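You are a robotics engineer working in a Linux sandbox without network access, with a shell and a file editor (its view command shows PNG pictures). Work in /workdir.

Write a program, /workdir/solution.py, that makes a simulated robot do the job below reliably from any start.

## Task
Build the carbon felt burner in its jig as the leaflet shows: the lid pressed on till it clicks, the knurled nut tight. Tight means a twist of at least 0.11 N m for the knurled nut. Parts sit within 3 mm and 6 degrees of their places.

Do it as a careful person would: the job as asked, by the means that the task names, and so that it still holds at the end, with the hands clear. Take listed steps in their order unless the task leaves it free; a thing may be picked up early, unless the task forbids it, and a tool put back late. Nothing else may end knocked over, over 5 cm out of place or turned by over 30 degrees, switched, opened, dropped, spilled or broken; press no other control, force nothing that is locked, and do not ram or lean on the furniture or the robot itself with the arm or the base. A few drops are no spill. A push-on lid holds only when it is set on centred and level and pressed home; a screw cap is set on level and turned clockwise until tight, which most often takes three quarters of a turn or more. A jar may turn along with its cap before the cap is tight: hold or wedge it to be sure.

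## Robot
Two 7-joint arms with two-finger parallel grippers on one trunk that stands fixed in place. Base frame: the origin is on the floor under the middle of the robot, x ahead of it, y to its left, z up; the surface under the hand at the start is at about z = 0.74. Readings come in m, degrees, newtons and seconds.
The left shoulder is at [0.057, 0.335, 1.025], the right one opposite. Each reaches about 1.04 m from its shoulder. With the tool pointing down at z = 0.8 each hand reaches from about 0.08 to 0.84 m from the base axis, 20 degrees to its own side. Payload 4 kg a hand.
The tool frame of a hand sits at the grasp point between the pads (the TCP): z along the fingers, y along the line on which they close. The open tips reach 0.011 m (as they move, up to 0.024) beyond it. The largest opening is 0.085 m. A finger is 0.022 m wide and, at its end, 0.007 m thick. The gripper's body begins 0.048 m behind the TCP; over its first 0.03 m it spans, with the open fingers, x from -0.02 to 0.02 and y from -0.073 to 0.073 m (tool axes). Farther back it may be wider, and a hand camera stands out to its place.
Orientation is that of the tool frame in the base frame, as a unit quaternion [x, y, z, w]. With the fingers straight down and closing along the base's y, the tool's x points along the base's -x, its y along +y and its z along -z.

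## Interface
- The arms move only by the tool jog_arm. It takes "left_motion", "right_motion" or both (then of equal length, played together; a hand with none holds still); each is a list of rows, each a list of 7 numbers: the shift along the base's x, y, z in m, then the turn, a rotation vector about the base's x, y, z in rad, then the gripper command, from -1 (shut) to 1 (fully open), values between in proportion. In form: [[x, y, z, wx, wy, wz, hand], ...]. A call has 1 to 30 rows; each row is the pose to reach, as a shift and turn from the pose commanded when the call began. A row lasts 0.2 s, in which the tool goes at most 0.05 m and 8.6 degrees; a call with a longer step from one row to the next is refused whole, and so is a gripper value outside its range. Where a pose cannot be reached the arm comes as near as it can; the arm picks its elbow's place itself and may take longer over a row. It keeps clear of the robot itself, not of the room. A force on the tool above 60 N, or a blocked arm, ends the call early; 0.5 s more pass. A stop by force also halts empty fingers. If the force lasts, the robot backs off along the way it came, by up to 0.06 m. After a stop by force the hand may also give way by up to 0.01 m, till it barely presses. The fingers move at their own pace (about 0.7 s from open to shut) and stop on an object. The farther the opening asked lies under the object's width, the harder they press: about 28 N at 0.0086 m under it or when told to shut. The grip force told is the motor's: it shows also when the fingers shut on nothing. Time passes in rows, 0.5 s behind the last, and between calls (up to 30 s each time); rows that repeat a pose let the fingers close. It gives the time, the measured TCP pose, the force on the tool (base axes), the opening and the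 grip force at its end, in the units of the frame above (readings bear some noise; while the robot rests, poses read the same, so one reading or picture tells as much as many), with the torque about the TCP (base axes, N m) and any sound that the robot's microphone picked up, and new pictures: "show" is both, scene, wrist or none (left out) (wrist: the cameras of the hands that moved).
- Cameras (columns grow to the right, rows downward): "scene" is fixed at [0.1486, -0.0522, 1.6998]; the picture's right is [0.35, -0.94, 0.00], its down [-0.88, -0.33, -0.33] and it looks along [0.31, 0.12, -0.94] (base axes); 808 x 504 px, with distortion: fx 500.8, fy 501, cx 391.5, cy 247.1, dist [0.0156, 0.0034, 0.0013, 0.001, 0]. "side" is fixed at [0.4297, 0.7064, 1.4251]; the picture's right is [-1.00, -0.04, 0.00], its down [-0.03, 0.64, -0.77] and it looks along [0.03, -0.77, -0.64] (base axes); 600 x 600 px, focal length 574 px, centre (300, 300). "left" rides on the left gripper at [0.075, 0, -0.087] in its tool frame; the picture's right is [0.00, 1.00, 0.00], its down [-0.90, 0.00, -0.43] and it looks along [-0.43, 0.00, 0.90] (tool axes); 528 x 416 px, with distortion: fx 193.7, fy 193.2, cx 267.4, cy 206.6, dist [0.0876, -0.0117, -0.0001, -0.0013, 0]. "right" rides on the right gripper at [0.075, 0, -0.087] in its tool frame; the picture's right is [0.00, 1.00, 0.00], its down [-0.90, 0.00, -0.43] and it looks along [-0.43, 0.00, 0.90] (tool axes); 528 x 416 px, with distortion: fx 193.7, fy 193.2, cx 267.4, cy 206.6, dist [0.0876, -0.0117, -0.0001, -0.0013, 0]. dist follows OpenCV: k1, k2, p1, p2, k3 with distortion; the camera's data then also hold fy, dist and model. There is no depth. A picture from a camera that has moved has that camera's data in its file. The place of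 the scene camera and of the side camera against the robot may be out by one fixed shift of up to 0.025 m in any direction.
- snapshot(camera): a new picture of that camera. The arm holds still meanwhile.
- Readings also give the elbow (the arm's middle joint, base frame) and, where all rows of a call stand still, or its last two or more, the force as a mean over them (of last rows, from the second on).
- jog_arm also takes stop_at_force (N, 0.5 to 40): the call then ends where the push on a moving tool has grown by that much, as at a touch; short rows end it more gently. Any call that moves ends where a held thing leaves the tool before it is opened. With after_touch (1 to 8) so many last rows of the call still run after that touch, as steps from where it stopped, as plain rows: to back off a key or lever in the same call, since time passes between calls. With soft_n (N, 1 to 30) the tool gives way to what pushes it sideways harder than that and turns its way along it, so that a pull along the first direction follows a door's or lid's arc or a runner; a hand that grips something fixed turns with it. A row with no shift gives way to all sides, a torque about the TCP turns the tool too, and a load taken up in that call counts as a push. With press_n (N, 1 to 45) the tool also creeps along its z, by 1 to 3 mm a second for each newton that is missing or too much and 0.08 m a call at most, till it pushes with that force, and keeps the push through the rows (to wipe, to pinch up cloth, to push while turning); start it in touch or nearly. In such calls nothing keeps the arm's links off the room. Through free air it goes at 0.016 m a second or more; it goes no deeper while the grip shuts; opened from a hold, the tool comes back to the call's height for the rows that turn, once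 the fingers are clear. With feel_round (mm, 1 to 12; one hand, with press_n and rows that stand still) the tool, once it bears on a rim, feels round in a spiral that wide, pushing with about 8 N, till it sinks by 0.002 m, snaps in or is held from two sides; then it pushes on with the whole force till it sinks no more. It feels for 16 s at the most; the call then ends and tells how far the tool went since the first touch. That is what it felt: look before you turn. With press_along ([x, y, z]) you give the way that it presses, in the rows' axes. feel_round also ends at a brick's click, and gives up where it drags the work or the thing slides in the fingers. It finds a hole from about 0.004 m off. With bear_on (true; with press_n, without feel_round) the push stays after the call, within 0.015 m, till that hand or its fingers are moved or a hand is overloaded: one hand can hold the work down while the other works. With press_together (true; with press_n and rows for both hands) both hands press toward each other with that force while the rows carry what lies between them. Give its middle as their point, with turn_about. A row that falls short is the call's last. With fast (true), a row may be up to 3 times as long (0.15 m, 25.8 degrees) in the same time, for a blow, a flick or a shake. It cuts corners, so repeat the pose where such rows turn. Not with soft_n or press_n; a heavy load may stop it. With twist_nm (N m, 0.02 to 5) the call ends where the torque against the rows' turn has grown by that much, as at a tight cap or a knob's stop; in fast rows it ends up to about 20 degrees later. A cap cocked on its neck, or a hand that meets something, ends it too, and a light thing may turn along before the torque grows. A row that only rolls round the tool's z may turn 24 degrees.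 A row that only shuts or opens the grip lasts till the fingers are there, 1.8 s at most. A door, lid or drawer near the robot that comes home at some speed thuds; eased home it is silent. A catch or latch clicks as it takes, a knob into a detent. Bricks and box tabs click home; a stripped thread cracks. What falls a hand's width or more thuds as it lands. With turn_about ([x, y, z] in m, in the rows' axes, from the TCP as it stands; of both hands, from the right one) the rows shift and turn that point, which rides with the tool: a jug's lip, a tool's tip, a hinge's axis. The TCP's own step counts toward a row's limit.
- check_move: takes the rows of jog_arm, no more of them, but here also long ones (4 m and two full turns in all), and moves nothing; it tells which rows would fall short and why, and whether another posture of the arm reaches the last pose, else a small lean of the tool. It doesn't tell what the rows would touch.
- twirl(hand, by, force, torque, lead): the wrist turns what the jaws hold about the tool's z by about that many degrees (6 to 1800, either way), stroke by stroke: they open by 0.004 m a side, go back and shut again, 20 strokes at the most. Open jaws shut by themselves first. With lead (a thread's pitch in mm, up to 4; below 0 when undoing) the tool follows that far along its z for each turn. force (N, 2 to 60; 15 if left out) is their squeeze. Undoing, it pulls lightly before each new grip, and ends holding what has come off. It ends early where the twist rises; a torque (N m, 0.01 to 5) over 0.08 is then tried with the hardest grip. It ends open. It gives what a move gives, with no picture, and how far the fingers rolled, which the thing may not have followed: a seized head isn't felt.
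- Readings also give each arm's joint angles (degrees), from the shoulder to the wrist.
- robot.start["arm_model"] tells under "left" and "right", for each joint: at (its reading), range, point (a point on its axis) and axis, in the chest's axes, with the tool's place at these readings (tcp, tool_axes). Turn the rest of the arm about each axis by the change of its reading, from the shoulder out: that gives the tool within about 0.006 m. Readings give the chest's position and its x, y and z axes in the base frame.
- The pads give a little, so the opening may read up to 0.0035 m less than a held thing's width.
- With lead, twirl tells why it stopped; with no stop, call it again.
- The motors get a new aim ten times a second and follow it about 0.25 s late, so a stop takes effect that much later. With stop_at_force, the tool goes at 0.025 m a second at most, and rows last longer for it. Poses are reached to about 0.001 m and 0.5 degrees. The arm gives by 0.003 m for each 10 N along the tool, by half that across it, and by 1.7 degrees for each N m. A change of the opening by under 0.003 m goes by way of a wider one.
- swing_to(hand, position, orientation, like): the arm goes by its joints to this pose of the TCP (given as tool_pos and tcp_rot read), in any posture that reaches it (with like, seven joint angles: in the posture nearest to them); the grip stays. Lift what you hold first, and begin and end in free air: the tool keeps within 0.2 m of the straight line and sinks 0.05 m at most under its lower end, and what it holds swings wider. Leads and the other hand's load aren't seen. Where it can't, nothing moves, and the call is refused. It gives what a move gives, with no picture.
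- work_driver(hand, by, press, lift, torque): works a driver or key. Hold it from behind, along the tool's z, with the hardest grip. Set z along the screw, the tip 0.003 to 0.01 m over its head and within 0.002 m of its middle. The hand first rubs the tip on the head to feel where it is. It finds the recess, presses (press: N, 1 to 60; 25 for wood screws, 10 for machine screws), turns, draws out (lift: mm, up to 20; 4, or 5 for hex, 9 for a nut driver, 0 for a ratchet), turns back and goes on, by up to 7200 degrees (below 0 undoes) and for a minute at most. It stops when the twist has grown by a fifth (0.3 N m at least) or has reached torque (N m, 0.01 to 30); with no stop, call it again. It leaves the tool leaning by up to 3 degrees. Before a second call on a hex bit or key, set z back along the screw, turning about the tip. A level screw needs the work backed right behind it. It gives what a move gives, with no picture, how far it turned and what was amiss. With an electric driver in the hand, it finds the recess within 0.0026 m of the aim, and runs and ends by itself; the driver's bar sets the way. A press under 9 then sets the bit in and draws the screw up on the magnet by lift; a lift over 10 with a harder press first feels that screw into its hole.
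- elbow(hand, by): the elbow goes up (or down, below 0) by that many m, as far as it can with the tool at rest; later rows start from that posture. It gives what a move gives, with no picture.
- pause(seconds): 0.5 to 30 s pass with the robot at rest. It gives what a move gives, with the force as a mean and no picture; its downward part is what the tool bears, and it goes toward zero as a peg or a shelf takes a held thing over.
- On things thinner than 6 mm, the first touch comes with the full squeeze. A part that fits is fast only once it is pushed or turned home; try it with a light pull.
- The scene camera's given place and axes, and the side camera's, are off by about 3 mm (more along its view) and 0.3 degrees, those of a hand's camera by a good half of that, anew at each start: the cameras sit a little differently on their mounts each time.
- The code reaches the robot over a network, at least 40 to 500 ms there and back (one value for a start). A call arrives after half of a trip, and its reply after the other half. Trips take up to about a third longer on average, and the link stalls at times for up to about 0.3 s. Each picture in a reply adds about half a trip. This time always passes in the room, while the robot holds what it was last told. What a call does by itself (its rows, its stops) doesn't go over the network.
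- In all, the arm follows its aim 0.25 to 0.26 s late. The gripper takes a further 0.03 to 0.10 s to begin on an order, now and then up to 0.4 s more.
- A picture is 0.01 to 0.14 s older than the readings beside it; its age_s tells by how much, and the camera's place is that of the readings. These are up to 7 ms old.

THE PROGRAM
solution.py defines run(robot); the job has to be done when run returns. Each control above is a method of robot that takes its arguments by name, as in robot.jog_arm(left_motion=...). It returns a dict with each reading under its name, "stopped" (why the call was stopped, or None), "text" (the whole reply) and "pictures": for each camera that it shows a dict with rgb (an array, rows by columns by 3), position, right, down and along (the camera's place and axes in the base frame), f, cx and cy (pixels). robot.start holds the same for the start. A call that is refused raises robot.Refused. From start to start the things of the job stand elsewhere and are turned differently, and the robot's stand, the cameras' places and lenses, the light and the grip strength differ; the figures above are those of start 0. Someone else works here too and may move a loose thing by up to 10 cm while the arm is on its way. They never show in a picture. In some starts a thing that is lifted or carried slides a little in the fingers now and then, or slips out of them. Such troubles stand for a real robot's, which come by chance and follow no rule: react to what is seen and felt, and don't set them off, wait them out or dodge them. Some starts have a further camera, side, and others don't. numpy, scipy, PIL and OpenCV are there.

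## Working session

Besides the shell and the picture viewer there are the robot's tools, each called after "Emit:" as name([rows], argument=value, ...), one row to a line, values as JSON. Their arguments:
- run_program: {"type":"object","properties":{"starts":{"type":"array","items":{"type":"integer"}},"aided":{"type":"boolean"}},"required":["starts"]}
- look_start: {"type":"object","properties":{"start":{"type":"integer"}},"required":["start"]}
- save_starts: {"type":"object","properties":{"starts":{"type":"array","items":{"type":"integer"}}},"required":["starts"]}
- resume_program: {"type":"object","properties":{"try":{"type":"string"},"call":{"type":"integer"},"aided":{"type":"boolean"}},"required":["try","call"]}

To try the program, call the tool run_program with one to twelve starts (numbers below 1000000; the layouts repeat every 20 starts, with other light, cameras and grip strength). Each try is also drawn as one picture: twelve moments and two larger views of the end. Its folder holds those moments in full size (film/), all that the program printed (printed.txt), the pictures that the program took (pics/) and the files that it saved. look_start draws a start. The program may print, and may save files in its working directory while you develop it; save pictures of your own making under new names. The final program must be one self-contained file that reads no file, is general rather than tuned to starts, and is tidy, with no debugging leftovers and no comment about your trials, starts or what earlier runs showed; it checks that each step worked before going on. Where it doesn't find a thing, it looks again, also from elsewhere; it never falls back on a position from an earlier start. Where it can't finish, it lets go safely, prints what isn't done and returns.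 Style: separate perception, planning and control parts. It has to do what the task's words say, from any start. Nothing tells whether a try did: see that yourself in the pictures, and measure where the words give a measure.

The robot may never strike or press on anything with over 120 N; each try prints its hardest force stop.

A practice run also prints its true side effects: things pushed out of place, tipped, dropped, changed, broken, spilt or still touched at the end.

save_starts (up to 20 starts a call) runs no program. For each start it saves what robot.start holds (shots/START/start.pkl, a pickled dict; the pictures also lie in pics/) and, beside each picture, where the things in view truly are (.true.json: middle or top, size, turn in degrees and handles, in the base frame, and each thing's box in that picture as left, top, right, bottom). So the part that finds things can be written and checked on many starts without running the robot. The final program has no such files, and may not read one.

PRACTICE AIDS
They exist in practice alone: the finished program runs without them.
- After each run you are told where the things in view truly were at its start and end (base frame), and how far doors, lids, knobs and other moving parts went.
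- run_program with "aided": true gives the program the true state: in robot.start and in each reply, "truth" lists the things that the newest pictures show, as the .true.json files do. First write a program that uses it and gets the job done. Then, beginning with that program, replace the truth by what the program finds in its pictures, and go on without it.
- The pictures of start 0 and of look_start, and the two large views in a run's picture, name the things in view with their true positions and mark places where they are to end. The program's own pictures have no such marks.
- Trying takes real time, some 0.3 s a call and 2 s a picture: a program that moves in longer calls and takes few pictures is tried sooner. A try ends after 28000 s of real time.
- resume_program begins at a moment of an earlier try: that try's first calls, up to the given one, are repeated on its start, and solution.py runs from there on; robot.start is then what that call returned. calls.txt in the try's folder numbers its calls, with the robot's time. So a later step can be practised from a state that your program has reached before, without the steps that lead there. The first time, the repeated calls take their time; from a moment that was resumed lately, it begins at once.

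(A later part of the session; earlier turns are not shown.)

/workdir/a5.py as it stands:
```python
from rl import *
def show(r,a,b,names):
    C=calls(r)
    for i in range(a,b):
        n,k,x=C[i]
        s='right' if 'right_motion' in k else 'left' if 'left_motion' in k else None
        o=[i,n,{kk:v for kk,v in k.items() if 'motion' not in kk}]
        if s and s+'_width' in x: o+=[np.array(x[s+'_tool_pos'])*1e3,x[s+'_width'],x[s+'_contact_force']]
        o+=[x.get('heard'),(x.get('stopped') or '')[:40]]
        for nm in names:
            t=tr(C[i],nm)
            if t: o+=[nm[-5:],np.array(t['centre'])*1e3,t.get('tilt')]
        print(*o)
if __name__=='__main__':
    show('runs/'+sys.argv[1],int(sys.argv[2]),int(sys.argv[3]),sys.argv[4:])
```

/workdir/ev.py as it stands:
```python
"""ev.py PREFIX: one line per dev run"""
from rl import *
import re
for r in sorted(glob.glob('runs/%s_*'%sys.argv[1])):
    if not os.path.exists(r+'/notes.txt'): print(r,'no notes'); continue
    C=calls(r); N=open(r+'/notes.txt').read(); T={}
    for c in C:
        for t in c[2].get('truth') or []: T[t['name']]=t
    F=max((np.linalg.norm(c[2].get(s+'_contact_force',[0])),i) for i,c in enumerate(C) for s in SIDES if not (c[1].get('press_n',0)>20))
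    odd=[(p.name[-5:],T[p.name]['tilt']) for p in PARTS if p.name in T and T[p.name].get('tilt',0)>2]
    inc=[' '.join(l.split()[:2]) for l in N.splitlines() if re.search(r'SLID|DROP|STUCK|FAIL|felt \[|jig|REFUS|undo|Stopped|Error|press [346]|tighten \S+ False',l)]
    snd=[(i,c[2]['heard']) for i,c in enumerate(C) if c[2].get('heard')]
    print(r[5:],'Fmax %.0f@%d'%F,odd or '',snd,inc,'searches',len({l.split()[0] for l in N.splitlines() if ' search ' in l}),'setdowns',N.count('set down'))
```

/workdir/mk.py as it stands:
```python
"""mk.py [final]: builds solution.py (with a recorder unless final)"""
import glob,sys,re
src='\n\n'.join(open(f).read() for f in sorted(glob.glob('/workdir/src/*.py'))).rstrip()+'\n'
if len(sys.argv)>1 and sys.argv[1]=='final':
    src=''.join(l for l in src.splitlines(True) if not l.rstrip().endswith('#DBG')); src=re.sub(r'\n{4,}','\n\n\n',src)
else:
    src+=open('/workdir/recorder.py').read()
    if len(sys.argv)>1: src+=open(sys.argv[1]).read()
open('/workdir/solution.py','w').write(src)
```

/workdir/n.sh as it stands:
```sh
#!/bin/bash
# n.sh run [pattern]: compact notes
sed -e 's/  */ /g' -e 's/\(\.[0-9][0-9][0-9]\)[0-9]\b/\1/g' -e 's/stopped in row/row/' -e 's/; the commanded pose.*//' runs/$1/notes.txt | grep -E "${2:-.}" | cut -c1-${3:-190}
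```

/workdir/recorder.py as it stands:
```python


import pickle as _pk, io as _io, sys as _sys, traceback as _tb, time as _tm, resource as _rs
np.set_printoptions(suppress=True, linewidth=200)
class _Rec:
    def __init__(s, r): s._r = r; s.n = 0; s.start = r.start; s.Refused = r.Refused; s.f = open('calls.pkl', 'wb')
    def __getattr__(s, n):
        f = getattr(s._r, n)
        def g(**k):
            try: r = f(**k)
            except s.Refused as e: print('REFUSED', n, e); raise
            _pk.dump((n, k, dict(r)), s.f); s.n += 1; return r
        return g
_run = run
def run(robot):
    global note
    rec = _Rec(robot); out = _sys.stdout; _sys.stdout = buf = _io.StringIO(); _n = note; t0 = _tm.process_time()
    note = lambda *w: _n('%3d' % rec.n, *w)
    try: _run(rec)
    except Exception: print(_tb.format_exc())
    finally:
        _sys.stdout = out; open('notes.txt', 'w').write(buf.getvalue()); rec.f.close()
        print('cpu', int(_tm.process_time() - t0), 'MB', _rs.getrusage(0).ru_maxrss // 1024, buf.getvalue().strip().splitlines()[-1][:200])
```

```bash
cd /workdir && ./n.sh 035_start119 'COCK|touch|press' 220 | tail -8; echo; for r in runs/02[24]_* runs/021_*; do echo -n "$r: "; grep -B1 -h 'press 22' $r/notes.txt | sed -e 's/  */ /g' | tr '\n' ' ' | cut -c1-220; echo; done
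```

```text
 33 COCK 3 z 840.5 F [ 0.8 0.8 -0.3] Tz 0.02 None ([0.425, 0.05, 0.773], [0.762, 0.783], -152.0, 0)
 41 COCK 4 z 840.1 F [-0.5 0.3 0.1] Tz -0.03 None ([0.424, 0.05, 0.773], [0.762, 0.783], -151.0, 0)
 49 COCK 5 z 840.8 F [-0.4 -0.1 0.5] Tz -0.01 None ([0.424, 0.05, 0.773], [0.762, 0.783], -150.0, 0)
 57 COCK 6 z 840.2 F [ 0. -0.3 -0.3] Tz 0.01 None ([0.425, 0.05, 0.773], [0.762, 0.783], -151.0, 0)
 65 COCK 7 z 841.0 F [-0.3 0.3 0.2] Tz 0.04 None ([0.422, 0.05, 0.775], [0.76, 0.79], -151.0, 7)
 69 touch [0.8 0. 1.009] [ 1.3 -1. 0.7]
 70 press 22 [0.7 0.7 0.309] [-2.7 -2.9 21.9] {'snap'}
 72 pressed 22 0.000 z 837.4 F [ 0.7 -0.2 -0.7] Tz -0.02 None ([0.425, 0.049, 0.773], [0.762, 0.783], -161.0, 0)

runs/022_start100: 316 touch [ 0.8911 -0.153 0.909 ] [ 1. -0.3 1.2] 317 press 22 [ 1.1911 0.847 -0.991 ] [-4.2 -4. 21.2] {'snap'} 

runs/022_start101: 311 touch [0.2945 0.3523 1.009 ] [1.8 1. 0.6] 312 press 22 [ 0.6945 0.9523 -0.991 ] [-4.2 -2.4 22.6] {'snap'} 

runs/022_start104: 318 touch [ 0.1655 -0.2617 0.809 ] [1. 1. 0.] 319 press 22 [ 0.2655 -0.7617 -0.891 ] [-3.5 3.6 21.7] {'snap'} 

runs/022_start106: 244 touch [0.1997 0.757 0.809 ] [-0.6 0.2 1.1] 245 press 22 [ 0.4997 -0.143 -0.991 ] [-4.2 3.5 22.5] {'snap'} 

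runs/022_start109: 345 touch [ 0.0622 -0.3343 0.809 ] [-0.1 0.9 0.4] 346 press 22 [ 0.5622 -1.9343 -1.591 ] [-0.9 2.4 20.6] {'snap'} 

runs/022_start110: 280 touch [0.4149 0.1812 1.009 ] [ 0.2 -0.7 0.9] 281 press 22 [ 0.8149 0.6812 -1.091 ] [-5.8 -3.9 23.1] {'snap'} 

runs/022_start118: 246 touch [ 0.4756 -0.0326 0.909 ] [-0.5 -0.9 0.3] 247 press 22 [ 0.5756 0.9674 -1.091 ] [-3.2 -4.1 22.1] {'snap'} 

runs/022_start119: 281 touch [0.1923 0.5833 0.809 ] [ 0.6 -0.7 0.5] 282 press 22 [ 0.5923 0.7833 -0.791 ] [-2.6 -3.6 21.4] {'snap'} 

runs/024_start211: 263 touch [0.568 0.1093 1.109 ] [-0.3 -0.6 0.2] 264 press 22 [ 0.268 -1.4907 -0.991 ] [-2.1 2.2 21. ] {'snap'} 

runs/024_start215: 250 touch [0.5187 0.2456 0.909 ] [-0.2 0.1 0.7] 251 press 22 [ 0.7187 1.3456 -0.891 ] [-2.2 -3.8 21.4] {'snap'} 

runs/021_start103: 
runs/021_start98: 
```

```bash
cd /workdir && python3 a5.py 035_start119 58 72 "brown burner lid" "burner tin" 2>&1 | cut -c1-260
```

```text
58 jog_arm {} [425.3  49.9 791.2] 0.0741 [-0.2, -0.2, 0.4] None  r lid [425.  50. 773.] 0 r tin [425.  50. 780.] 0
59 jog_arm {} [424.9  49.8 792. ] 0.06 [0.1, -0.8, 0.3] None  r lid [425.  50. 774.] 0 r tin [425.  50. 780.] 0
60 jog_arm {} [424.9  49.7 791.9] 0.06 [0.0, -0.7, 0.0] None  r lid [425.  50. 774.] 0 r tin [425.  50. 780.] 0
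61 jog_arm {} [424.4  49.8 799.8] 0.06 [0.8, 0.8, 0.9] None  r lid [424.  50. 782.] 0 r tin [425.  50. 780.] 0
62 jog_arm {} [423.2  49.4 798.1] 0.06 [0.2, 0.4, 0.2] None  r lid [423.  50. 780.] 0 r tin [425.  50. 780.] 0
63 jog_arm {} [423.2  49.4 798.2] 0.0699 [0.2, -0.4, -0.2] None  r lid [422.  50. 775.] 7 r tin [425.  50. 780.] 0
64 jog_arm {} [422.7  49.8 841. ] 0.0699 [-0.3, 0.3, 0.2] None  r lid [422.  50. 775.] 7 r tin [425.  50. 780.] 0
65 jog_arm {} [422.4  49.8 840.5] 0.0699 [-0.3, 0.8, -0.4] None  r lid [422.  50. 775.] 7 r tin [425.  50. 780.] 0
66 jog_arm {} [424.9  48.9 839.1] 0.0418 [0.6, 0.3, 0.2] None  r lid [422.  50. 775.] 7 r tin [425.  50. 780.] 0
67 jog_arm {'stop_at_force': 3} [425.7  48.8 809.4] 0.0418 [-0.9, -0.6, 1.0] None  r lid [422.  50. 775.] 6 r tin [425.  50. 780.] 0
68 jog_arm {'stop_at_force': 3} [425.8  49.  805.5] 0.0418 [1.3, -1.0, 0.7] snap stopped in row 6 (right hand): the force r lid [425.  49. 773.] 0 r tin [425.  50. 780.] 0
69 jog_arm {'press_n': 22} [425.7  49.7 804.8] 0.0435 [-2.7, -2.9, 21.9] None  r lid [425.  50. 773.] 0 r tin [425.  50. 780.] 0
70 jog_arm {} [424.1  48.8 811.3] 0.0421 [-0.4, 0.0, 0.3] None stopped in row 3 (right hand): the held  r lid [425.  49. 773.] 0 r tin [425.  50. 780.] 0
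71 jog_arm {} [425.8  48.8 837.4] 0.0421 [0.7, -0.2, -0.7] None  r lid [425.  49. 773.] 0 r tin [425.  50. 780.] 0
```

```bash
cd /workdir && python3 mk.py && python3 -c "import ast;ast.parse(open('solution.py').read())" && tail -3 solution.py | cut -c1-120 && du -sh runs && df -h /workdir | tail -1
```

```text
    finally:
        _sys.stdout = out; open('notes.txt', 'w').write(buf.getvalue()); rec.f.close()
        print('cpu', int(_tm.process_time() - t0), 'MB', _rs.getrusage(0).ru_maxrss // 1024, buf.getvalue().strip().spli
4.6G	runs
/dev/vda        252G  6.1G   76G   8% /
```

Emit:
run_program(starts=[220,221,227,231,235,224,226,236,237,239], aided=true)

```text
start 220: the program ran to its end; ended at 1101 s after 676 calls; force stops 0; side effects: none; picture: runs/037_start220/film.png
truly, at the start (base frame, m): brass core tube middle [0.488, 0.154, 0.768], turned 41.0 degrees; carbon felt coil middle [0.326, 0.175, 0.764], turned 50.0 degrees; drilled inner wall middle [0.44, 0.116, 0.764], turned 150.0 degrees; white wick ring middle [0.543, 0.227, 0.758], turned -2.0 degrees; gauze cover middle [0.347, -0.107, 0.756], turned -115.0 degrees; brass flame spreader middle [0.586, 0.044, 0.749], turned -20.0 degrees; brown burner lid middle [0.593, -0.023, 0.758], turned -10.0 degrees; knurled nut middle [0.585, -0.125, 0.75], turned 106.0 degrees; burner tin middle [0.475, 0.0, 0.78], turned -90.0 degrees; felt burner project board middle [0.445, 0.0, 0.752], turned -90.0 degrees; red lead middle [0.584, 0.46, 0.743]; red plug middle [0.702, 0.43, 0.746], turned -90.0 degrees; felt burner leaflet middle [0.793, 0.076, 0.873], turned -105.0 degrees
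truly, at the end (base frame, m): brass core tube middle [0.475, 0.0, 0.772], turned 38.0 degrees; carbon felt coil middle [0.474, 0.0, 0.768], turned 48.0 degrees; drilled inner wall middle [0.475, -0.001, 0.768], turned 150.0 degrees; white wick ring middle [0.475, 0.0, 0.767], turned -92.0 degrees; gauze cover middle [0.475, 0.0, 0.787], turned -116.0 degrees; brass flame spreader middle [0.474, -0.001, 0.796], turned 0.0 degrees; brown burner lid middle [0.475, 0.0, 0.771], turned -9.0 degrees; knurled nut middle [0.586, -0.112, 0.75], turned 125.0 degrees; red lead middle [0.584, 0.46, 0.743]
cpu 213 MB 278 Stopped: the knurled nut was not found anywhere that the fingers can get it. Not built in: knurled nut

start 221: the program ran to its end; ended at 957 s after 511 calls; force stops 0; side effects: none; picture: runs/037_start221/film.png
truly, at the start (base frame, m): brass core tube middle [0.39, -0.065, 0.768], turned -31.0 degrees; carbon felt coil middle [0.604, 0.18, 0.752], turned 104.0 degrees; drilled inner wall middle [0.345, 0.054, 0.752], turned 86.0 degrees; white wick ring middle [0.637, 0.037, 0.759], turned 103.0 degrees; gauze cover middle [0.458, 0.168, 0.753], turned -41.0 degrees; brass flame spreader middle [0.588, -0.133, 0.757], turned -40.0 degrees; brown burner lid middle [0.41, -0.134, 0.762], turned -157.0 degrees; knurled nut middle [0.64, -0.067, 0.75], turned 98.0 degrees; red lead middle [0.634, 0.41, 0.743]; burner tin middle [0.525, -0.05, 0.78], turned -90.0 degrees; felt burner project board middle [0.495, -0.05, 0.752], turned -90.0 degrees; red plug middle [0.752, 0.38, 0.746], turned -90.0 degrees; red plug middle [0.752, 0.44, 0.746], turned -90.0 degrees
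truly, at the end (base frame, m): brass core tube middle [0.525, -0.05, 0.772], turned -36.0 degrees; carbon felt coil middle [0.524, -0.05, 0.768], turned 103.0 degrees; drilled inner wall middle [0.524, -0.05, 0.768], turned 85.0 degrees; white wick ring middle [0.524, -0.05, 0.767], turned 101.0 degrees; gauze cover middle [0.525, -0.05, 0.787], turned -130.0 degrees; brass flame spreader middle [0.525, -0.05, 0.796], turned -38.0 degrees; brown burner lid middle [0.525, -0.05, 0.771], turned -154.0 degrees; knurled nut middle [0.525, -0.05, 0.807], turned -125.0 degrees; red lead middle [0.634, 0.41, 0.743]
cpu 105 MB 279 508   BUILT knurled nut [ 0.5249 -0.0501  0.    ] 951.0

start 227: the program ran to its end; ended at 904 s after 457 calls; force stops 0; side effects: none; picture: runs/037_start227/film.png
truly, at the start (base frame, m): brass core tube middle [0.52, 0.0, 0.768], turned -64.0 degrees; carbon felt coil middle [0.561, 0.097, 0.752], turned -129.0 degrees; drilled inner wall middle [0.465, 0.203, 0.752], turned -35.0 degrees; white wick ring middle [0.293, -0.164, 0.763], turned -73.0 degrees; gauze cover middle [0.295, 0.086, 0.756], turned -107.0 degrees; brass flame spreader middle [0.231, -0.257, 0.745], turned 154.0 degrees; brown burner lid middle [0.558, -0.188, 0.75], turned 135.0 degrees; knurled nut middle [0.373, -0.208, 0.758], turned -80.0 degrees; burner tin middle [0.425, -0.05, 0.78], turned -90.0 degrees; felt burner project board middle [0.395, -0.05, 0.752], turned -90.0 degrees; felt burner leaflet middle [0.739, -0.044, 0.873], turned -97.0 degrees; red lead middle [0.534, 0.41, 0.743]; red plug middle [0.652, 0.38, 0.746], turned -90.0 degrees; red plug middle [0.652, 0.44, 0.746], turned -90.0 degrees
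truly, at the end (base frame, m): brass core tube middle [0.425, -0.05, 0.772], turned -66.0 degrees; carbon felt coil middle [0.424, -0.051, 0.768], turned -135.0 degrees; drilled inner wall middle [0.424, -0.05, 0.768], turned -83.0 degrees; white wick ring middle [0.424, -0.05, 0.767], turned -68.0 degrees; gauze cover middle [0.425, -0.049, 0.787], turned -107.0 degrees; brass flame spreader middle [0.424, -0.05, 0.796], turned 153.0 degrees; brown burner lid middle [0.425, -0.05, 0.771], turned 134.0 degrees; knurled nut middle [0.425, -0.05, 0.807], turned -101.0 degrees; red lead middle [0.534, 0.41, 0.743]; grey lead middle [0.534, 0.55, 0.742]; red plug middle [0.652, 0.38, 0.746], turned -90.0 degrees; red plug middle [0.652, 0.44, 0.746], turned -90.0 degrees
cpu 64 MB 295 454   BUILT knurled nut [ 0.4245 -0.0495  0.    ] 897.9

start 231: the program ran to its end; ended at 884 s after 438 calls; force stops 0; side effects: none; picture: runs/037_start231/film.png
truly, at the start (base frame, m): brass core tube middle [0.298, 0.19, 0.756], turned -10.0 degrees; carbon felt coil middle [0.237, 0.024, 0.752], turned -33.0 degrees; drilled inner wall middle [0.274, -0.178, 0.764], turned -161.0 degrees; white wick ring middle [0.411, -0.143, 0.763], turned 56.0 degrees; gauze cover middle [0.365, 0.164, 0.755], turned -67.0 degrees; brass flame spreader middle [0.303, -0.274, 0.745], turned -17.0 degrees; brown burner lid middle [0.578, -0.016, 0.75], turned 23.0 degrees; knurled nut middle [0.564, -0.102, 0.746], turned 25.0 degrees; red lead middle [0.534, 0.41, 0.743]; burner tin middle [0.425, -0.05, 0.78], turned -90.0 degrees; felt burner project board middle [0.395, -0.05, 0.752], turned -90.0 degrees; red plug middle [0.652, 0.38, 0.746], turned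 -90.0 degrees; red plug middle [0.652, 0.44, 0.746], turned -90.0 degrees; grey lead middle [0.534, 0.55, 0.742]; felt burner leaflet middle [0.75, -0.003, 0.873], turned -91.0 degrees; grey plug middle [0.651, 0.52, 0.745], turned -90.0 degrees
truly, at the end (base frame, m): brass core tube middle [0.425, -0.05, 0.772], turned -4.0 degrees; carbon felt coil middle [0.425, -0.051, 0.768], turned -45.0 degrees; drilled inner wall middle [0.425, -0.05, 0.768], turned -162.0 degrees; white wick ring middle [0.426, -0.05, 0.767], turned 106.0 degrees; gauze cover middle [0.425, -0.051, 0.787], turned -130.0 degrees; brass flame spreader middle [0.425, -0.05, 0.796], turned 71.0 degrees; brown burner lid middle [0.425, -0.05, 0.771], turned 74.0 degrees; knurled nut middle [0.425, -0.05, 0.807], turned 4.0 degrees; red lead middle [0.534, 0.41, 0.743]; grey lead middle [0.534, 0.55, 0.742]; red plug middle [0.652, 0.38, 0.746], turned -90.0 degrees; red plug middle [0.652, 0.44, 0.746], turned -90.0 degrees
cpu 89 MB 282 435   BUILT knurled nut [ 0.4252 -0.0501  0.    ] 876.8

start 235: the program ran to its end; ended at 773 s after 402 calls; force stops 0; side effects: none; picture: runs/037_start235/film.png
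truly, at the start (base frame, m): brass core tube middle [0.419, 0.158, 0.768], turned -118.0 degrees; carbon felt coil middle [0.242, -0.015, 0.752], turned -120.0 degrees; drilled inner wall middle [0.576, -0.002, 0.752], turned -113.0 degrees; white wick ring middle [0.523, 0.177, 0.763], turned -45.0 degrees; gauze cover middle [0.282, -0.142, 0.756], turned -116.0 degrees; brass flame spreader middle [0.375, -0.193, 0.745], turned 177.0 degrees; brown burner lid middle [0.519, -0.084, 0.762], turned -43.0 degrees; knurled nut middle [0.283, 0.096, 0.758], turned -70.0 degrees; burner tin middle [0.425, 0.05, 0.78], turned -90.0 degrees; felt burner project board middle [0.395, 0.05, 0.752], turned -90.0 degrees; felt burner leaflet middle [0.758, 0.028, 0.873], turned -92.0 degrees; red lead middle [0.534, 0.51, 0.743]; red plug middle [0.652, 0.48, 0.746], turned -90.0 degrees; yellow match box middle [0.845, -0.325, 0.748], turned -75.0 degrees; red plug middle [0.652, 0.54, 0.746], turned -90.0 degrees
truly, at the end (base frame, m): brass core tube middle [0.426, 0.05, 0.772], turned -117.0 degrees; carbon felt coil middle [0.426, 0.049, 0.768], turned -121.0 degrees; drilled inner wall middle [0.425, 0.049, 0.768], turned -113.0 degrees; white wick ring middle [0.425, 0.05, 0.767], turned -46.0 degrees; gauze cover middle [0.425, 0.05, 0.787], turned -128.0 degrees; brass flame spreader middle [0.425, 0.05, 0.796], turned 176.0 degrees; brown burner lid middle [0.425, 0.05, 0.771], turned -45.0 degrees; knurled nut middle [0.425, 0.05, 0.807], turned -92.0 degrees; red lead middle [0.534, 0.51, 0.743]; red plug middle [0.652, 0.48, 0.746], turned -90.0 degrees
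cpu 55 MB 296 399   BUILT knurled nut [0.4251 0.05   0.    ] 764.3

start 224: the program ran to its end; ended at 913 s after 448 calls; force stops 0; side effects: none; picture: runs/037_start224/film.png
truly, at the start (base frame, m): brass core tube middle [0.555, -0.216, 0.768], turned -9.0 degrees; carbon felt coil middle [0.561, 0.101, 0.764], turned -137.0 degrees; drilled inner wall middle [0.336, -0.174, 0.752], turned -98.0 degrees; white wick ring middle [0.474, 0.132, 0.757], turned -161.0 degrees; gauze cover middle [0.481, -0.333, 0.744], turned 117.0 degrees; brass flame spreader middle [0.449, -0.145, 0.757], turned -76.0 degrees; brown burner lid middle [0.645, 0.048, 0.758], turned -36.0 degrees; knurled nut middle [0.675, -0.21, 0.746], turned 40.0 degrees; burner tin middle [0.525, -0.1, 0.78], turned -90.0 degrees; felt burner project board middle [0.495, -0.1, 0.752], turned -90.0 degrees
truly, at the end (base frame, m): brass core tube middle [0.525, -0.1, 0.772], turned 114.0 degrees; carbon felt coil middle [0.525, -0.1, 0.768], turned -104.0 degrees; drilled inner wall middle [0.525, -0.1, 0.768], turned -99.0 degrees; white wick ring middle [0.525, -0.1, 0.767], turned 106.0 degrees; gauze cover middle [0.525, -0.1, 0.787], turned -164.0 degrees; brass flame spreader middle [0.525, -0.1, 0.796], turned -73.0 degrees; brown burner lid middle [0.525, -0.1, 0.771], turned -35.0 degrees; knurled nut middle [0.525, -0.1, 0.807], turned 18.0 degrees; red lead middle [0.634, 0.36, 0.743]
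cpu 74 MB 294 445   BUILT knurled nut [ 0.5247 -0.1     0.    ] 907.2

start 226: the program ran to its end; ended at 741 s after 400 calls; force stops 0; side effects: none; picture: runs/037_start226/film.png
truly, at the start (base frame, m): brass core tube middle [0.341, 0.072, 0.756], turned 69.0 degrees; carbon felt coil middle [0.447, 0.316, 0.752], turned -175.0 degrees; drilled inner wall middle [0.47, 0.136, 0.764], turned -145.0 degrees; white wick ring middle [0.399, 0.053, 0.763], turned -56.0 degrees; gauze cover middle [0.521, -0.252, 0.744], turned -79.0 degrees; brass flame spreader middle [0.65, -0.144, 0.745], turned -62.0 degrees; brown burner lid middle [0.497, 0.208, 0.762], turned 8.0 degrees; knurled nut middle [0.502, -0.017, 0.758], turned 140.0 degrees; burner tin middle [0.525, 0.05, 0.78], turned -90.0 degrees; felt burner project board middle [0.495, 0.05, 0.752], turned -90.0 degrees; felt burner leaflet middle [0.806, -0.008, 0.873], turned -85.0 degrees; red lead middle [0.634, 0.51, 0.743]
truly, at the end (base frame, m): brass core tube middle [0.525, 0.05, 0.772], turned 70.0 degrees; carbon felt coil middle [0.525, 0.05, 0.768], turned -174.0 degrees; drilled inner wall middle [0.525, 0.05, 0.768], turned 153.0 degrees; white wick ring middle [0.525, 0.05, 0.767], turned -57.0 degrees; gauze cover middle [0.525, 0.05, 0.787], turned -80.0 degrees; brass flame spreader middle [0.525, 0.05, 0.796], turned -64.0 degrees; brown burner lid middle [0.525, 0.05, 0.771], turned 8.0 degrees; knurled nut middle [0.525, 0.05, 0.807], turned -171.0 degrees; red lead middle [0.634, 0.51, 0.743]
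cpu 53 MB 294 397   BUILT knurled nut [0.5252 0.0503 0.    ] 734.6

start 236: the program ran to its end; ended at 1462 s after 799 calls; force stops 0; side effects: none; picture: runs/037_start236/film.png
truly, at the start (base frame, m): brass core tube middle [0.512, 0.097, 0.768], turned 104.0 degrees; carbon felt coil middle [0.401, 0.15, 0.752], turned 57.0 degrees; drilled inner wall middle [0.285, 0.021, 0.752], turned 103.0 degrees; white wick ring middle [0.606, -0.108, 0.751], turned 95.0 degrees; gauze cover middle [0.307, -0.173, 0.753], turned 126.0 degrees; brass flame spreader middle [0.444, 0.027, 0.757], turned 34.0 degrees; brown burner lid middle [0.573, -0.19, 0.762], turned -80.0 degrees; knurled nut middle [0.281, -0.364, 0.746], turned 178.0 degrees; burner tin middle [0.475, -0.1, 0.78], turned -90.0 degrees; felt burner project board middle [0.445, -0.1, 0.752], turned -90.0 degrees; red lead middle [0.584, 0.36, 0.743]; red plug middle [0.702, 0.33, 0.746], turned -90.0 degrees; felt burner leaflet middle [0.806, -0.165, 0.873], turned -88.0 degrees; red plug middle [0.702, 0.39, 0.746], turned -90.0 degrees
truly, at the end (base frame, m): brass core tube middle [0.475, -0.1, 0.772], turned 103.0 degrees; carbon felt coil middle [0.475, -0.101, 0.768], turned -2.0 degrees; drilled inner wall middle [0.475, -0.101, 0.768], turned 101.0 degrees; white wick ring middle [0.475, -0.1, 0.767], turned 101.0 degrees; gauze cover middle [0.475, -0.101, 0.787], turned -65.0 degrees; brass flame spreader middle [0.475, -0.101, 0.796], turned 62.0 degrees; brown burner lid middle [0.475, -0.1, 0.771], turned -82.0 degrees; knurled nut middle [0.475, -0.1, 0.807], turned -69.0 degrees; red lead middle [0.584, 0.36, 0.743]; burner tin middle [0.475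, -0.1, 0.78], turned -91.0 degrees
cpu 139 MB 298 796   BUILT knurled nut [ 0.475  -0.0998  0.    ] 1455.8

start 237: the program ran to its end; ended at 888 s after 419 calls; force stops 0; side effects: none; picture: runs/037_start237/film.png
truly, at the start (base frame, m): brass core tube middle [0.282, 0.201, 0.768], turned -141.0 degrees; carbon felt coil middle [0.551, -0.103, 0.752], turned 56.0 degrees; drilled inner wall middle [0.355, 0.224, 0.758], turned -152.0 degrees; white wick ring middle [0.516, -0.012, 0.763], turned 166.0 degrees; gauze cover middle [0.475, -0.115, 0.756], turned 98.0 degrees; brass flame spreader middle [0.427, 0.107, 0.757], turned 89.0 degrees; brown burner lid middle [0.298, 0.021, 0.762], turned -7.0 degrees; knurled nut middle [0.483, -0.168, 0.758], turned -63.0 degrees; burner tin middle [0.425, 0.0, 0.78], turned -90.0 degrees; felt burner project board middle [0.395, 0.0, 0.752], turned -90.0 degrees; felt burner leaflet middle [0.705, -0.067, 0.873], turned -92.0 degrees; red lead middle [0.534, 0.46, 0.743]; red plug middle [0.652, 0.43, 0.746], turned -90.0 degrees; red plug middle [0.652, 0.49, 0.746], turned -90.0 degrees
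truly, at the end (base frame, m): brass core tube middle [0.426, -0.001, 0.772], turned -144.0 degrees; carbon felt coil middle [0.426, -0.001, 0.768], turned 55.0 degrees; drilled inner wall middle [0.426, -0.001, 0.768], turned 121.0 degrees; white wick ring middle [0.426, -0.001, 0.767], turned 166.0 degrees; gauze cover middle [0.426, -0.001, 0.787], turned 88.0 degrees; brass flame spreader middle [0.426, 0.0, 0.796], turned 70.0 degrees; brown burner lid middle [0.425, 0.0, 0.771], turned -11.0 degrees; knurled nut middle [0.425, 0.0, 0.807], turned -87.0 degrees; red lead middle [0.534, 0.46, 0.743]; red plug middle [0.652, 0.43, 0.746], turned -90.0 degrees; red plug middle [0.652, 0.49, 0.746], turned -90.0 degrees
cpu 59 MB 293 416   BUILT knurled nut [ 0.4251 -0.0005  0.    ] 880.8

start 239: the program ran to its end; ended at 847 s after 372 calls; force stops 0; side effects: none; picture: runs/037_start239/film.png
truly, at the start (base frame, m): brass core tube middle [0.312, 0.085, 0.768], turned -161.0 degrees; carbon felt coil middle [0.38, -0.021, 0.764], turned 73.0 degrees; drilled inner wall middle [0.491, 0.186, 0.764], turned -88.0 degrees; white wick ring middle [0.501, 0.256, 0.763], turned -133.0 degrees; gauze cover middle [0.451, -0.219, 0.744], turned -175.0 degrees; brass flame spreader middle [0.354, -0.199, 0.745], turned -16.0 degrees; brown burner lid middle [0.506, -0.083, 0.762], turned -152.0 degrees; knurled nut middle [0.492, 0.055, 0.758], turned -70.0 degrees; felt burner leaflet middle [0.673, 0.141, 0.873], turned -93.0 degrees; burner tin middle [0.425, 0.05, 0.78], turned -90.0 degrees; felt burner project board middle [0.395, 0.05, 0.752], turned -90.0 degrees; red lead middle [0.534, 0.51, 0.743]; red plug middle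 [0.652, 0.48, 0.746], turned -90.0 degrees
truly, at the end (base frame, m): brass core tube middle [0.425, 0.05, 0.772], turned -162.0 degrees; carbon felt coil middle [0.425, 0.05, 0.768], turned 162.0 degrees; drilled inner wall middle [0.425, 0.05, 0.768], turned -128.0 degrees; white wick ring middle [0.424, 0.05, 0.767], turned -134.0 degrees; gauze cover middle [0.425, 0.05, 0.787], turned -175.0 degrees; brass flame spreader middle [0.425, 0.05, 0.796], turned -17.0 degrees; brown burner lid middle [0.425, 0.05, 0.771], turned -152.0 degrees; knurled nut middle [0.425, 0.05, 0.807], turned -96.0 degrees; red lead middle [0.534, 0.51, 0.743]; red plug middle [0.652, 0.48, 0.746], turned -90.0 degrees
cpu 51 MB 283 369   BUILT knurled nut [0.425 0.05  0.   ] 838.3
```

```bash
cd /workdir && python3 ev.py 037 | cut -c1-420; echo; ./n.sh 037_start220 . 200 | sed -n '/BUILT brass flame/,$p'
```

```text
037_start220 Fmax 9@413 [('d nut', 90)] [(317, 'snap')] ['414 felt', '453 DROPPED', '673 jig', 'Stopped: the'] searches 4 setdowns 3
037_start221 Fmax 4@448  [(281, 'snap')] ['481 tighten', '496 tighten'] searches 0 setdowns 3
037_start224 Fmax 9@160  [(325, 'snap')] ['161 felt', '240 felt', '242 felt'] searches 0 setdowns 2
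037_start226 Fmax 6@367  [(276, 'snap')] ['77 SLID', '149 felt', '229 felt'] searches 0 setdowns 1
037_start227 Fmax 8@252  [(300, 'snap')] ['113 DROPPED', '140 SLID', '253 felt'] searches 1 setdowns 1
037_start231 Fmax 4@403  [(274, 'snap')] ['228 PICK'] searches 1 setdowns 1
037_start235 Fmax 5@369  [(278, 'snap')] ['239 SLID'] searches 0 setdowns 1
037_start236 Fmax 8@199 [('eader', 180)] [(247, 'snap')] ['200 felt', '305 DROPPED', '402 DROPPED', '461 DROPPED', '490 STUCK', '554 DROPPED', '647 STUCK', '738 DROPPED'] searches 5 setdowns 9
037_start237 Fmax 8@351  [(289, 'snap')] ['281 felt', '352 felt'] searches 0 setdowns 1
037_start239 Fmax 4@340  [(249, 'snap')] [] searches 0 setdowns 0

422 BUILT brass flame spreader [ 0.475 -0.000 0. ] 698.2
432 close knurled nut [ 0.585 -0.124 0.746 ] [0. 0. 1.] 0.92
444 close knurled nut [ 0.585 -0.125 0.750] [ 0.736 -0.075 0.672] 1.01
446 grasp right yaw -3 tilt 3 cost 2.0 held [0.008 0. 0.021] [-0.707 0. -0.707] (np.float64(0.75), np.int64(-45))
452 closed 0.019 [-0.3 0.2 1.4] 21.5
453 DROPPED [ 0.593 -0.127 0.791]
460 search knurled nut [ 0.585 -0.111 0.748] 84 1.01
467 close knurled nut [ 0.586 -0.111 0.748] [0.819 0.564 0.095] 0.97
479 close knurled nut [ 0.586 -0.112 0.749] [-0.782 -0.623 0. ] 0.98
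487 close knurled nut [ 0.586 -0.111 0.748 ] [0.826 0.552 0.106] 0.95
499 close knurled nut [ 0.586 -0.112 0.749] [0.803 0.595 0. ] 0.98
507 close knurled nut [ 0.586 -0.111 0.747] [0.814 0.573 0.085] 0.98
519 close knurled nut [ 0.586 -0.112 0.749] [-0.790 -0.612 0. ] 0.98
527 close knurled nut [ 0.586 -0.111 0.748] [0.815 0.572 0.087] 0.98
539 close knurled nut [ 0.586 -0.112 0.749] [-0.795 -0.606 0. ] 0.98
546 search knurled nut [ 0.585 -0.111 0.748] 85 1.01
553 close knurled nut [ 0.586 -0.111 0.748] [0.814 0.574 0.076] 1.0
565 close knurled nut [ 0.586 -0.111 0.749 ] [0.786 0.615 0.048] 0.99
587 search knurled nut [ 0.580 -0.112 0.752] 62 0.74
594 close knurled nut [ 0.586 -0.111 0.749 ] [0.812 0.572 0.112] 0.94
606 close knurled nut [ 0.585 -0.112 0.749] [-0.810 -0.585 0. ] 0.98
634 search knurled nut [ 0.585 -0.113 0.749] 90 0.98
641 close knurled nut [ 0.586 -0.111 0.747] [0.817 0.567 0.098] 0.94
653 close knurled nut [ 0.586 -0.112 0.749] [-0.801 -0.598 0. ] 0.98
673 jig knurled nut [0.462 0.006 0.788] [ 0.802 -0.414 0.429] 0.55 0.74
Stopped: the knurled nut was not found anywhere that the fingers can get it. Not built in: knurled nut
```

```bash
cd /workdir && cat src/h_plan.py
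```

```text
# ======================================================================================
# Planning
# ======================================================================================

SIDES = {"left": 1, "right": -1}
TRAVEL_HEIGHT = 0.865       # of the TCP: the fingers and what they hold pass over everything on the board
SPARE_OPENING = 0.014


def box_gap(points, half):
    beyond = abs(points) - half
    return np.linalg.norm(np.maximum(beyond, 0), axis=-1) + np.minimum(beyond.max(-1), 0)


def cylinder_gap(points, pose, radius, height):
    along = (points - pose.centre) @ pose.axis
    across = np.sqrt(np.maximum(((points - pose.centre) ** 2).sum(-1) - along ** 2, 0))
    return box_gap(np.stack([across, along], -1), (radius, height / 2))


def box_surface(x, y, z, spacing):
    lines = [np.linspace(low, high, int(abs(high - low) / spacing) + 2) for low, high in (x, y, z)]
    points = box_corners(*lines)
    return points[((points == points.min(0)) | (points == points.max(0))).any(1)]


@lru_cache(maxsize=None)
def finger_tips(width):
    """Points on the last stretch of both fingers, in the tool frame."""
    tip, half = finger_reach(width), width / 2
    return np.vstack([box_surface((-0.011, 0.011), (side * half, side * (half + 0.0075)), (tip - 0.02, tip), 0.0076)
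                      for side in (-1, 1)])


@lru_cache(maxsize=None)
def hand_points(width):
    """Points on the whole hand with its camera and wrist, in the tool frame."""
    mix = np.linspace(0, 1, 4)[:, None, None, None]
    linkage = [(mix * hull[:, None] + (1 - mix) * hull).reshape(-1, 3) for hull in gripper_hulls(width)]
    body = [box_surface((-0.04, 0.04), (-0.04, 0.04), (-0.14, -0.08), 0.02),
            box_surface((0.04, 0.102), (-0.025, 0.025), (-0.125, -0.078), 0.015),
            box_surface((-0.047, 0.085), (-0.047, 0.047), (-0.33, -0.145), 0.03)]
    linkage = np.unique(np.round(np.vstack(linkage) / 0.002), axis=0) * 0.002
    return np.vstack([linkage[linkage[:, 2] < finger_reach(width) - 0.02]] + body)


@dataclass
class Room:
    """All that the hands have to keep clear of."""
    bench: Bench
    loose: dict = field(default_factory=dict)       # part -> its last sighting

    def gap(self, points, but=None):
        """How far each point is from the nearest thing, but for one loose part."""
        bench = self.bench
        local = bench.on_board(points) - TABLE_TOP * UP
        peg = bench.board + turn(UP, bench.yaw) @ PEG_ON_BOARD + BOARD_TOP * UP
        cylinders = [(Pose(peg), 0.003, 0.03), (Pose(bench.tin + BOARD_TOP * UP), 0.003, 2 * (STUD_TOP - BOARD_TOP))]
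        cylinders += [(seated_pose(part, bench.tin), part.radius, part.height) for part in [TIN] + bench.built]
        cylinders += [(seen.pose, part.radius, part.height) for part, seen in self.loose.items() if part is not but]
        gaps = [points[..., 2] - TABLE_TOP, bench.leaflet_gap(points) - 0.004,
                box_gap(local, np.r_[BOARD_HALF, BOARD_TOP - TABLE_TOP]),
                box_gap(local - bench.on_board(bench.tin), (JIG_HALF, JIG_HALF, JIG_TOP - TABLE_TOP))]
        low, high = points.reshape(-1, 3).min(0), points.reshape(-1, 3).max(0)
        gaps += [cylinder_gap(points, *cylinder) for cylinder in cylinders
                 if box_gap(cylinder[0].centre - (low + high) / 2, (high - low) / 2) < 0.09]
        return np.min(gaps, 0)

    def hand_gap(self, position, rotation, width, but=None):
        """The gap round the hand; its bulk is to keep 6 mm more than its finger tips."""
        return min(self.gap(position + finger_tips(width) @ rotation.T, but).min(),
                   self.gap(position + hand_points(width) @ rotation.T, but).min() - 0.006)


@dataclass
class Grasp:
    position: np.ndarray
    rotation: np.ndarray
    width: float            # of the part between the pads
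    held: Pose              # the part in the tool's frame
    cost: float

    @property
    def opening(self):
        return round(self.width + SPARE_OPENING, 4)

    @property
    def approach(self):
        """Where the fingers start their last stretch, clear of the part."""
        return self.position - 0.04 * self.rotation[:, 2]


def yaw_of(rotation):
    """The tool's turn about the vertical, from the pose in which the fingers close along y."""
    return np.degrees(np.arctan2(-rotation[0, 1], rotation[1, 1]))


def wrist_strain(rotation, side):
    """0 for a turn that comes easily to this hand, 1 at the end of its range."""
    yaw = (SIDES[side] * yaw_of(rotation) + 120) % 360 - 120
    return max(-yaw / 75, (yaw - 45) / 150, 0) + abs(yaw) / 2000


def hands_for(place):
    return sorted(SIDES, key=lambda side: -SIDES[side] * place[1])


def pad_contact(part, held):
    """The length of the held part's flank that lies well within the pads."""
    _, _, bottom, top = part.solid[0]
    line = held.centre + np.outer(np.linspace(bottom, top, 40) / 1000 - part.height / 2, held.axis)
    inside = np.minimum(0.011 - abs(line[:, 0]), finger_reach(2 * part.radius) - line[:, 2])
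    return ramp(inside, 0, 0.004).mean() * (top - bottom) / 1000


PITCHES = np.arange(-48, 79, 3)
PITCHED_UPS = np.array([tool_rotation(0, pitch)[2] for pitch in PITCHES])       # the vertical in the tool's frame


@lru_cache(maxsize=None)
def hand_heights(width):
    """For each pitch, how far the TCP has to stay above the ground for the hand's sake."""
    return np.maximum(0.0015 - (finger_tips(width) @ PITCHED_UPS.T).min(0),
                      0.009 - (hand_points(round(width + SPARE_OPENING, 4)) @ PITCHED_UPS.T).min(0))


def best_release(part, held):
    """The cost, the tool's pitch and the TCP's height for letting the held part go.

    Let go well short of its tipping angle it ends upright; where that is out of reach it is laid on its side.
    """
    tilt = np.degrees(np.arccos(np.clip(PITCHED_UPS @ held.axis, -1, 1)))
    touching = (part.radius * np.sin(np.radians(tilt)) + part.height / 2 * abs(np.cos(np.radians(tilt)))
                - PITCHED_UPS @ held.centre)
    fall = np.maximum(hand_heights(2 * part.radius) - touching, 0)
    upright = tilt < max(0.55 * part.tipping, part.tipping - 14)
    sideways = (tilt > 60) & (tilt < min(168 - part.tipping, 105)) & (not part.flat)
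    cost = np.select([fall > 0.010, upright, sideways],
                     [np.inf, 7 * tilt / part.tipping, 7 + abs(tilt - 87) / 10], np.inf)
    cost += fall / 0.002 + abs(PITCHES) / 60 + 2 * ramp(PITCHES, 60, 78)
    best = cost.argmin()
    return cost[best], PITCHES[best], touching[best] + fall[best]


@lru_cache(maxsize=None)
def holds_at(part, slant, turning):
    """Ways for the part to sit between the pads with the fingers at this slant to its axis, and their costs."""
    if slant == 0:
        spots = [(0, part.grip - part.height / 2 - less) for less in ((0, 0.001, 0.002) if turning else (0,))]
    else:
        step = 0.001 if part.flat else 0.002
        spots = itertools.product(np.arange(-0.012, 0.0121, step), np.arange(-0.009, 0.0121, 0.75 * step))
    holds = []
    for across, depth in spots:
        held = Pose(np.array([across, 0, finger_reach(2 * part.radius) - depth]), turn([0, 1, 0], -slant) @ -UP)
        contact = pad_contact(part, held)
        if contact > (0.002 if part.flat else 0.0025):
            holds.append((held, 3 * ramp(contact, 0.009, 0.0025) + (best_release(part, held)[0] if turning else 0)))
    return [(held, cost) for held, cost in holds if cost < np.inf]


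def grasps_for(part, pose, room, turning):
    """Grasps across the part's flank: along its axis, or at any slant if it is first to be turned upright."""
    width, frame = 2 * part.radius, frame_about(pose.axis)
    tips = np.vstack([finger_tips(round(width + SPARE_OPENING, 4)), finger_tips(width)])
    start = np.degrees(np.arctan2(frame[1, 1], frame[0, 1]))
    slants = range(-180, 180, 6 if part.flat else 9) if turning else [0]
    grasps = []
    for spin, slant in itertools.product(start + np.arange(0, 360, 10), slants):
        closing = heading(spin) @ frame
        along = turn(closing, slant) @ -pose.axis
        lean = angle_between(along, -UP)
        if lean > 58 or abs(closing[2]) > 0.5 or not holds_at(part, slant, turning):
            continue
        rotation = np.stack([np.cross(closing, along), closing, along], 1)
        helds, costs = zip(*holds_at(part, slant, turning))
        positions = pose.centre - np.array([held.centre for held in helds]) @ rotation.T
        gaps = room.gap(positions[:, None] + tips @ rotation.T, part).min(1)
        costs = costs + 2 * ramp(gaps, 0.003, 0.001) + 0.5 * ramp(gaps, 0.015, 0.003) + lean / 60 + abs(closing[2])
        best = np.where(gaps > 0.001, costs, np.inf).argmin()
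        if gaps[best] > 0.001:
            grasps.append(Grasp(positions[best], rotation, width, helds[best], costs[best]))
    return grasps


def is_clear(grasp, part, room):
    """Whether the hand can come down to the grasp and rise from it."""
    stations = [(grasp.position, grasp.width), (grasp.position, grasp.opening), (grasp.approach, grasp.opening),
                ((grasp.position + grasp.approach) / 2, grasp.opening), (grasp.position + 0.02 * UP, grasp.width)]
    return all(room.hand_gap(position, grasp.rotation, width, part) > 0.001 for position, width in stations)


def free_spots(part, room, side):
    """Places on the board where the part can stand with room round it, the best first."""
    bench = room.bench
    local = box_corners(np.arange(-0.085, 0.086, 0.017), np.arange(-0.165, 0.166, 0.015), [0])
    spots = bench.board + local @ turn(UP, bench.yaw).T
    around = spots[:, None] + np.vstack([RING[::2] * part.radius, np.zeros(3)]) + (BOARD_TOP + 0.012) * UP
    others = [seen for other, seen in room.loose.items() if other is not part]
    gaps = [np.linalg.norm((spots - seen.pose.centre)[:, :2], axis=1) - seen.part.radius for seen in others]
    gaps += [box_gap(local - bench.on_board(bench.tin), (JIG_HALF, JIG_HALF, 1)),
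             np.linalg.norm(local - PEG_ON_BOARD, axis=1), bench.leaflet_gap(around).min(1)]
    room_round = np.min(gaps, 0) - part.radius
    easy = np.linalg.norm(spots[:, :2] - [0.47, SIDES[side] * 0.12], axis=1)
    order = np.argsort(10 * ramp(room_round, 0.05, 0.015) + 10 * easy)
    return spots[order][room_round[order] > 0.015] + BOARD_TOP * UP


def set_downs(part, grasp, room, side):
    """Tool poses in which the held part can be let go on a free spot."""
    cost, pitch, height = best_release(part, grasp.held)
    for spot, yaw in itertools.product(free_spots(part, room, side)[:40:4], (0, 45, 90, 135, -45, 180)):
        rotation = tool_rotation(SIDES[side] * yaw, pitch)
        position = spot - (rotation @ grasp.held.centre) * [1, 1, 0] + height * UP
        if cost < np.inf and is_clear(replace(grasp, position=position, rotation=rotation), part, room):
            yield position, rotation


def over_burner(part, grasp, room, side):
    """The tool pose in which the held part is home."""
    yield seated_pose(part, room.bench.tin).centre - TOOL_DOWN @ grasp.held.centre, TOOL_DOWN


def viewpoint(place, offset, yaw, height, room):
    """A pose of the open hand near the place, as low as the things round it allow."""
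    position, rotation = place * [1, 1, 0] + [offset[0], offset[1], height], tool_rotation(yaw)
    while room.hand_gap(position, rotation, 0.085) < 0.018 and position[2] < 1.05:
        position = position + 0.005 * UP
    return position, rotation
```

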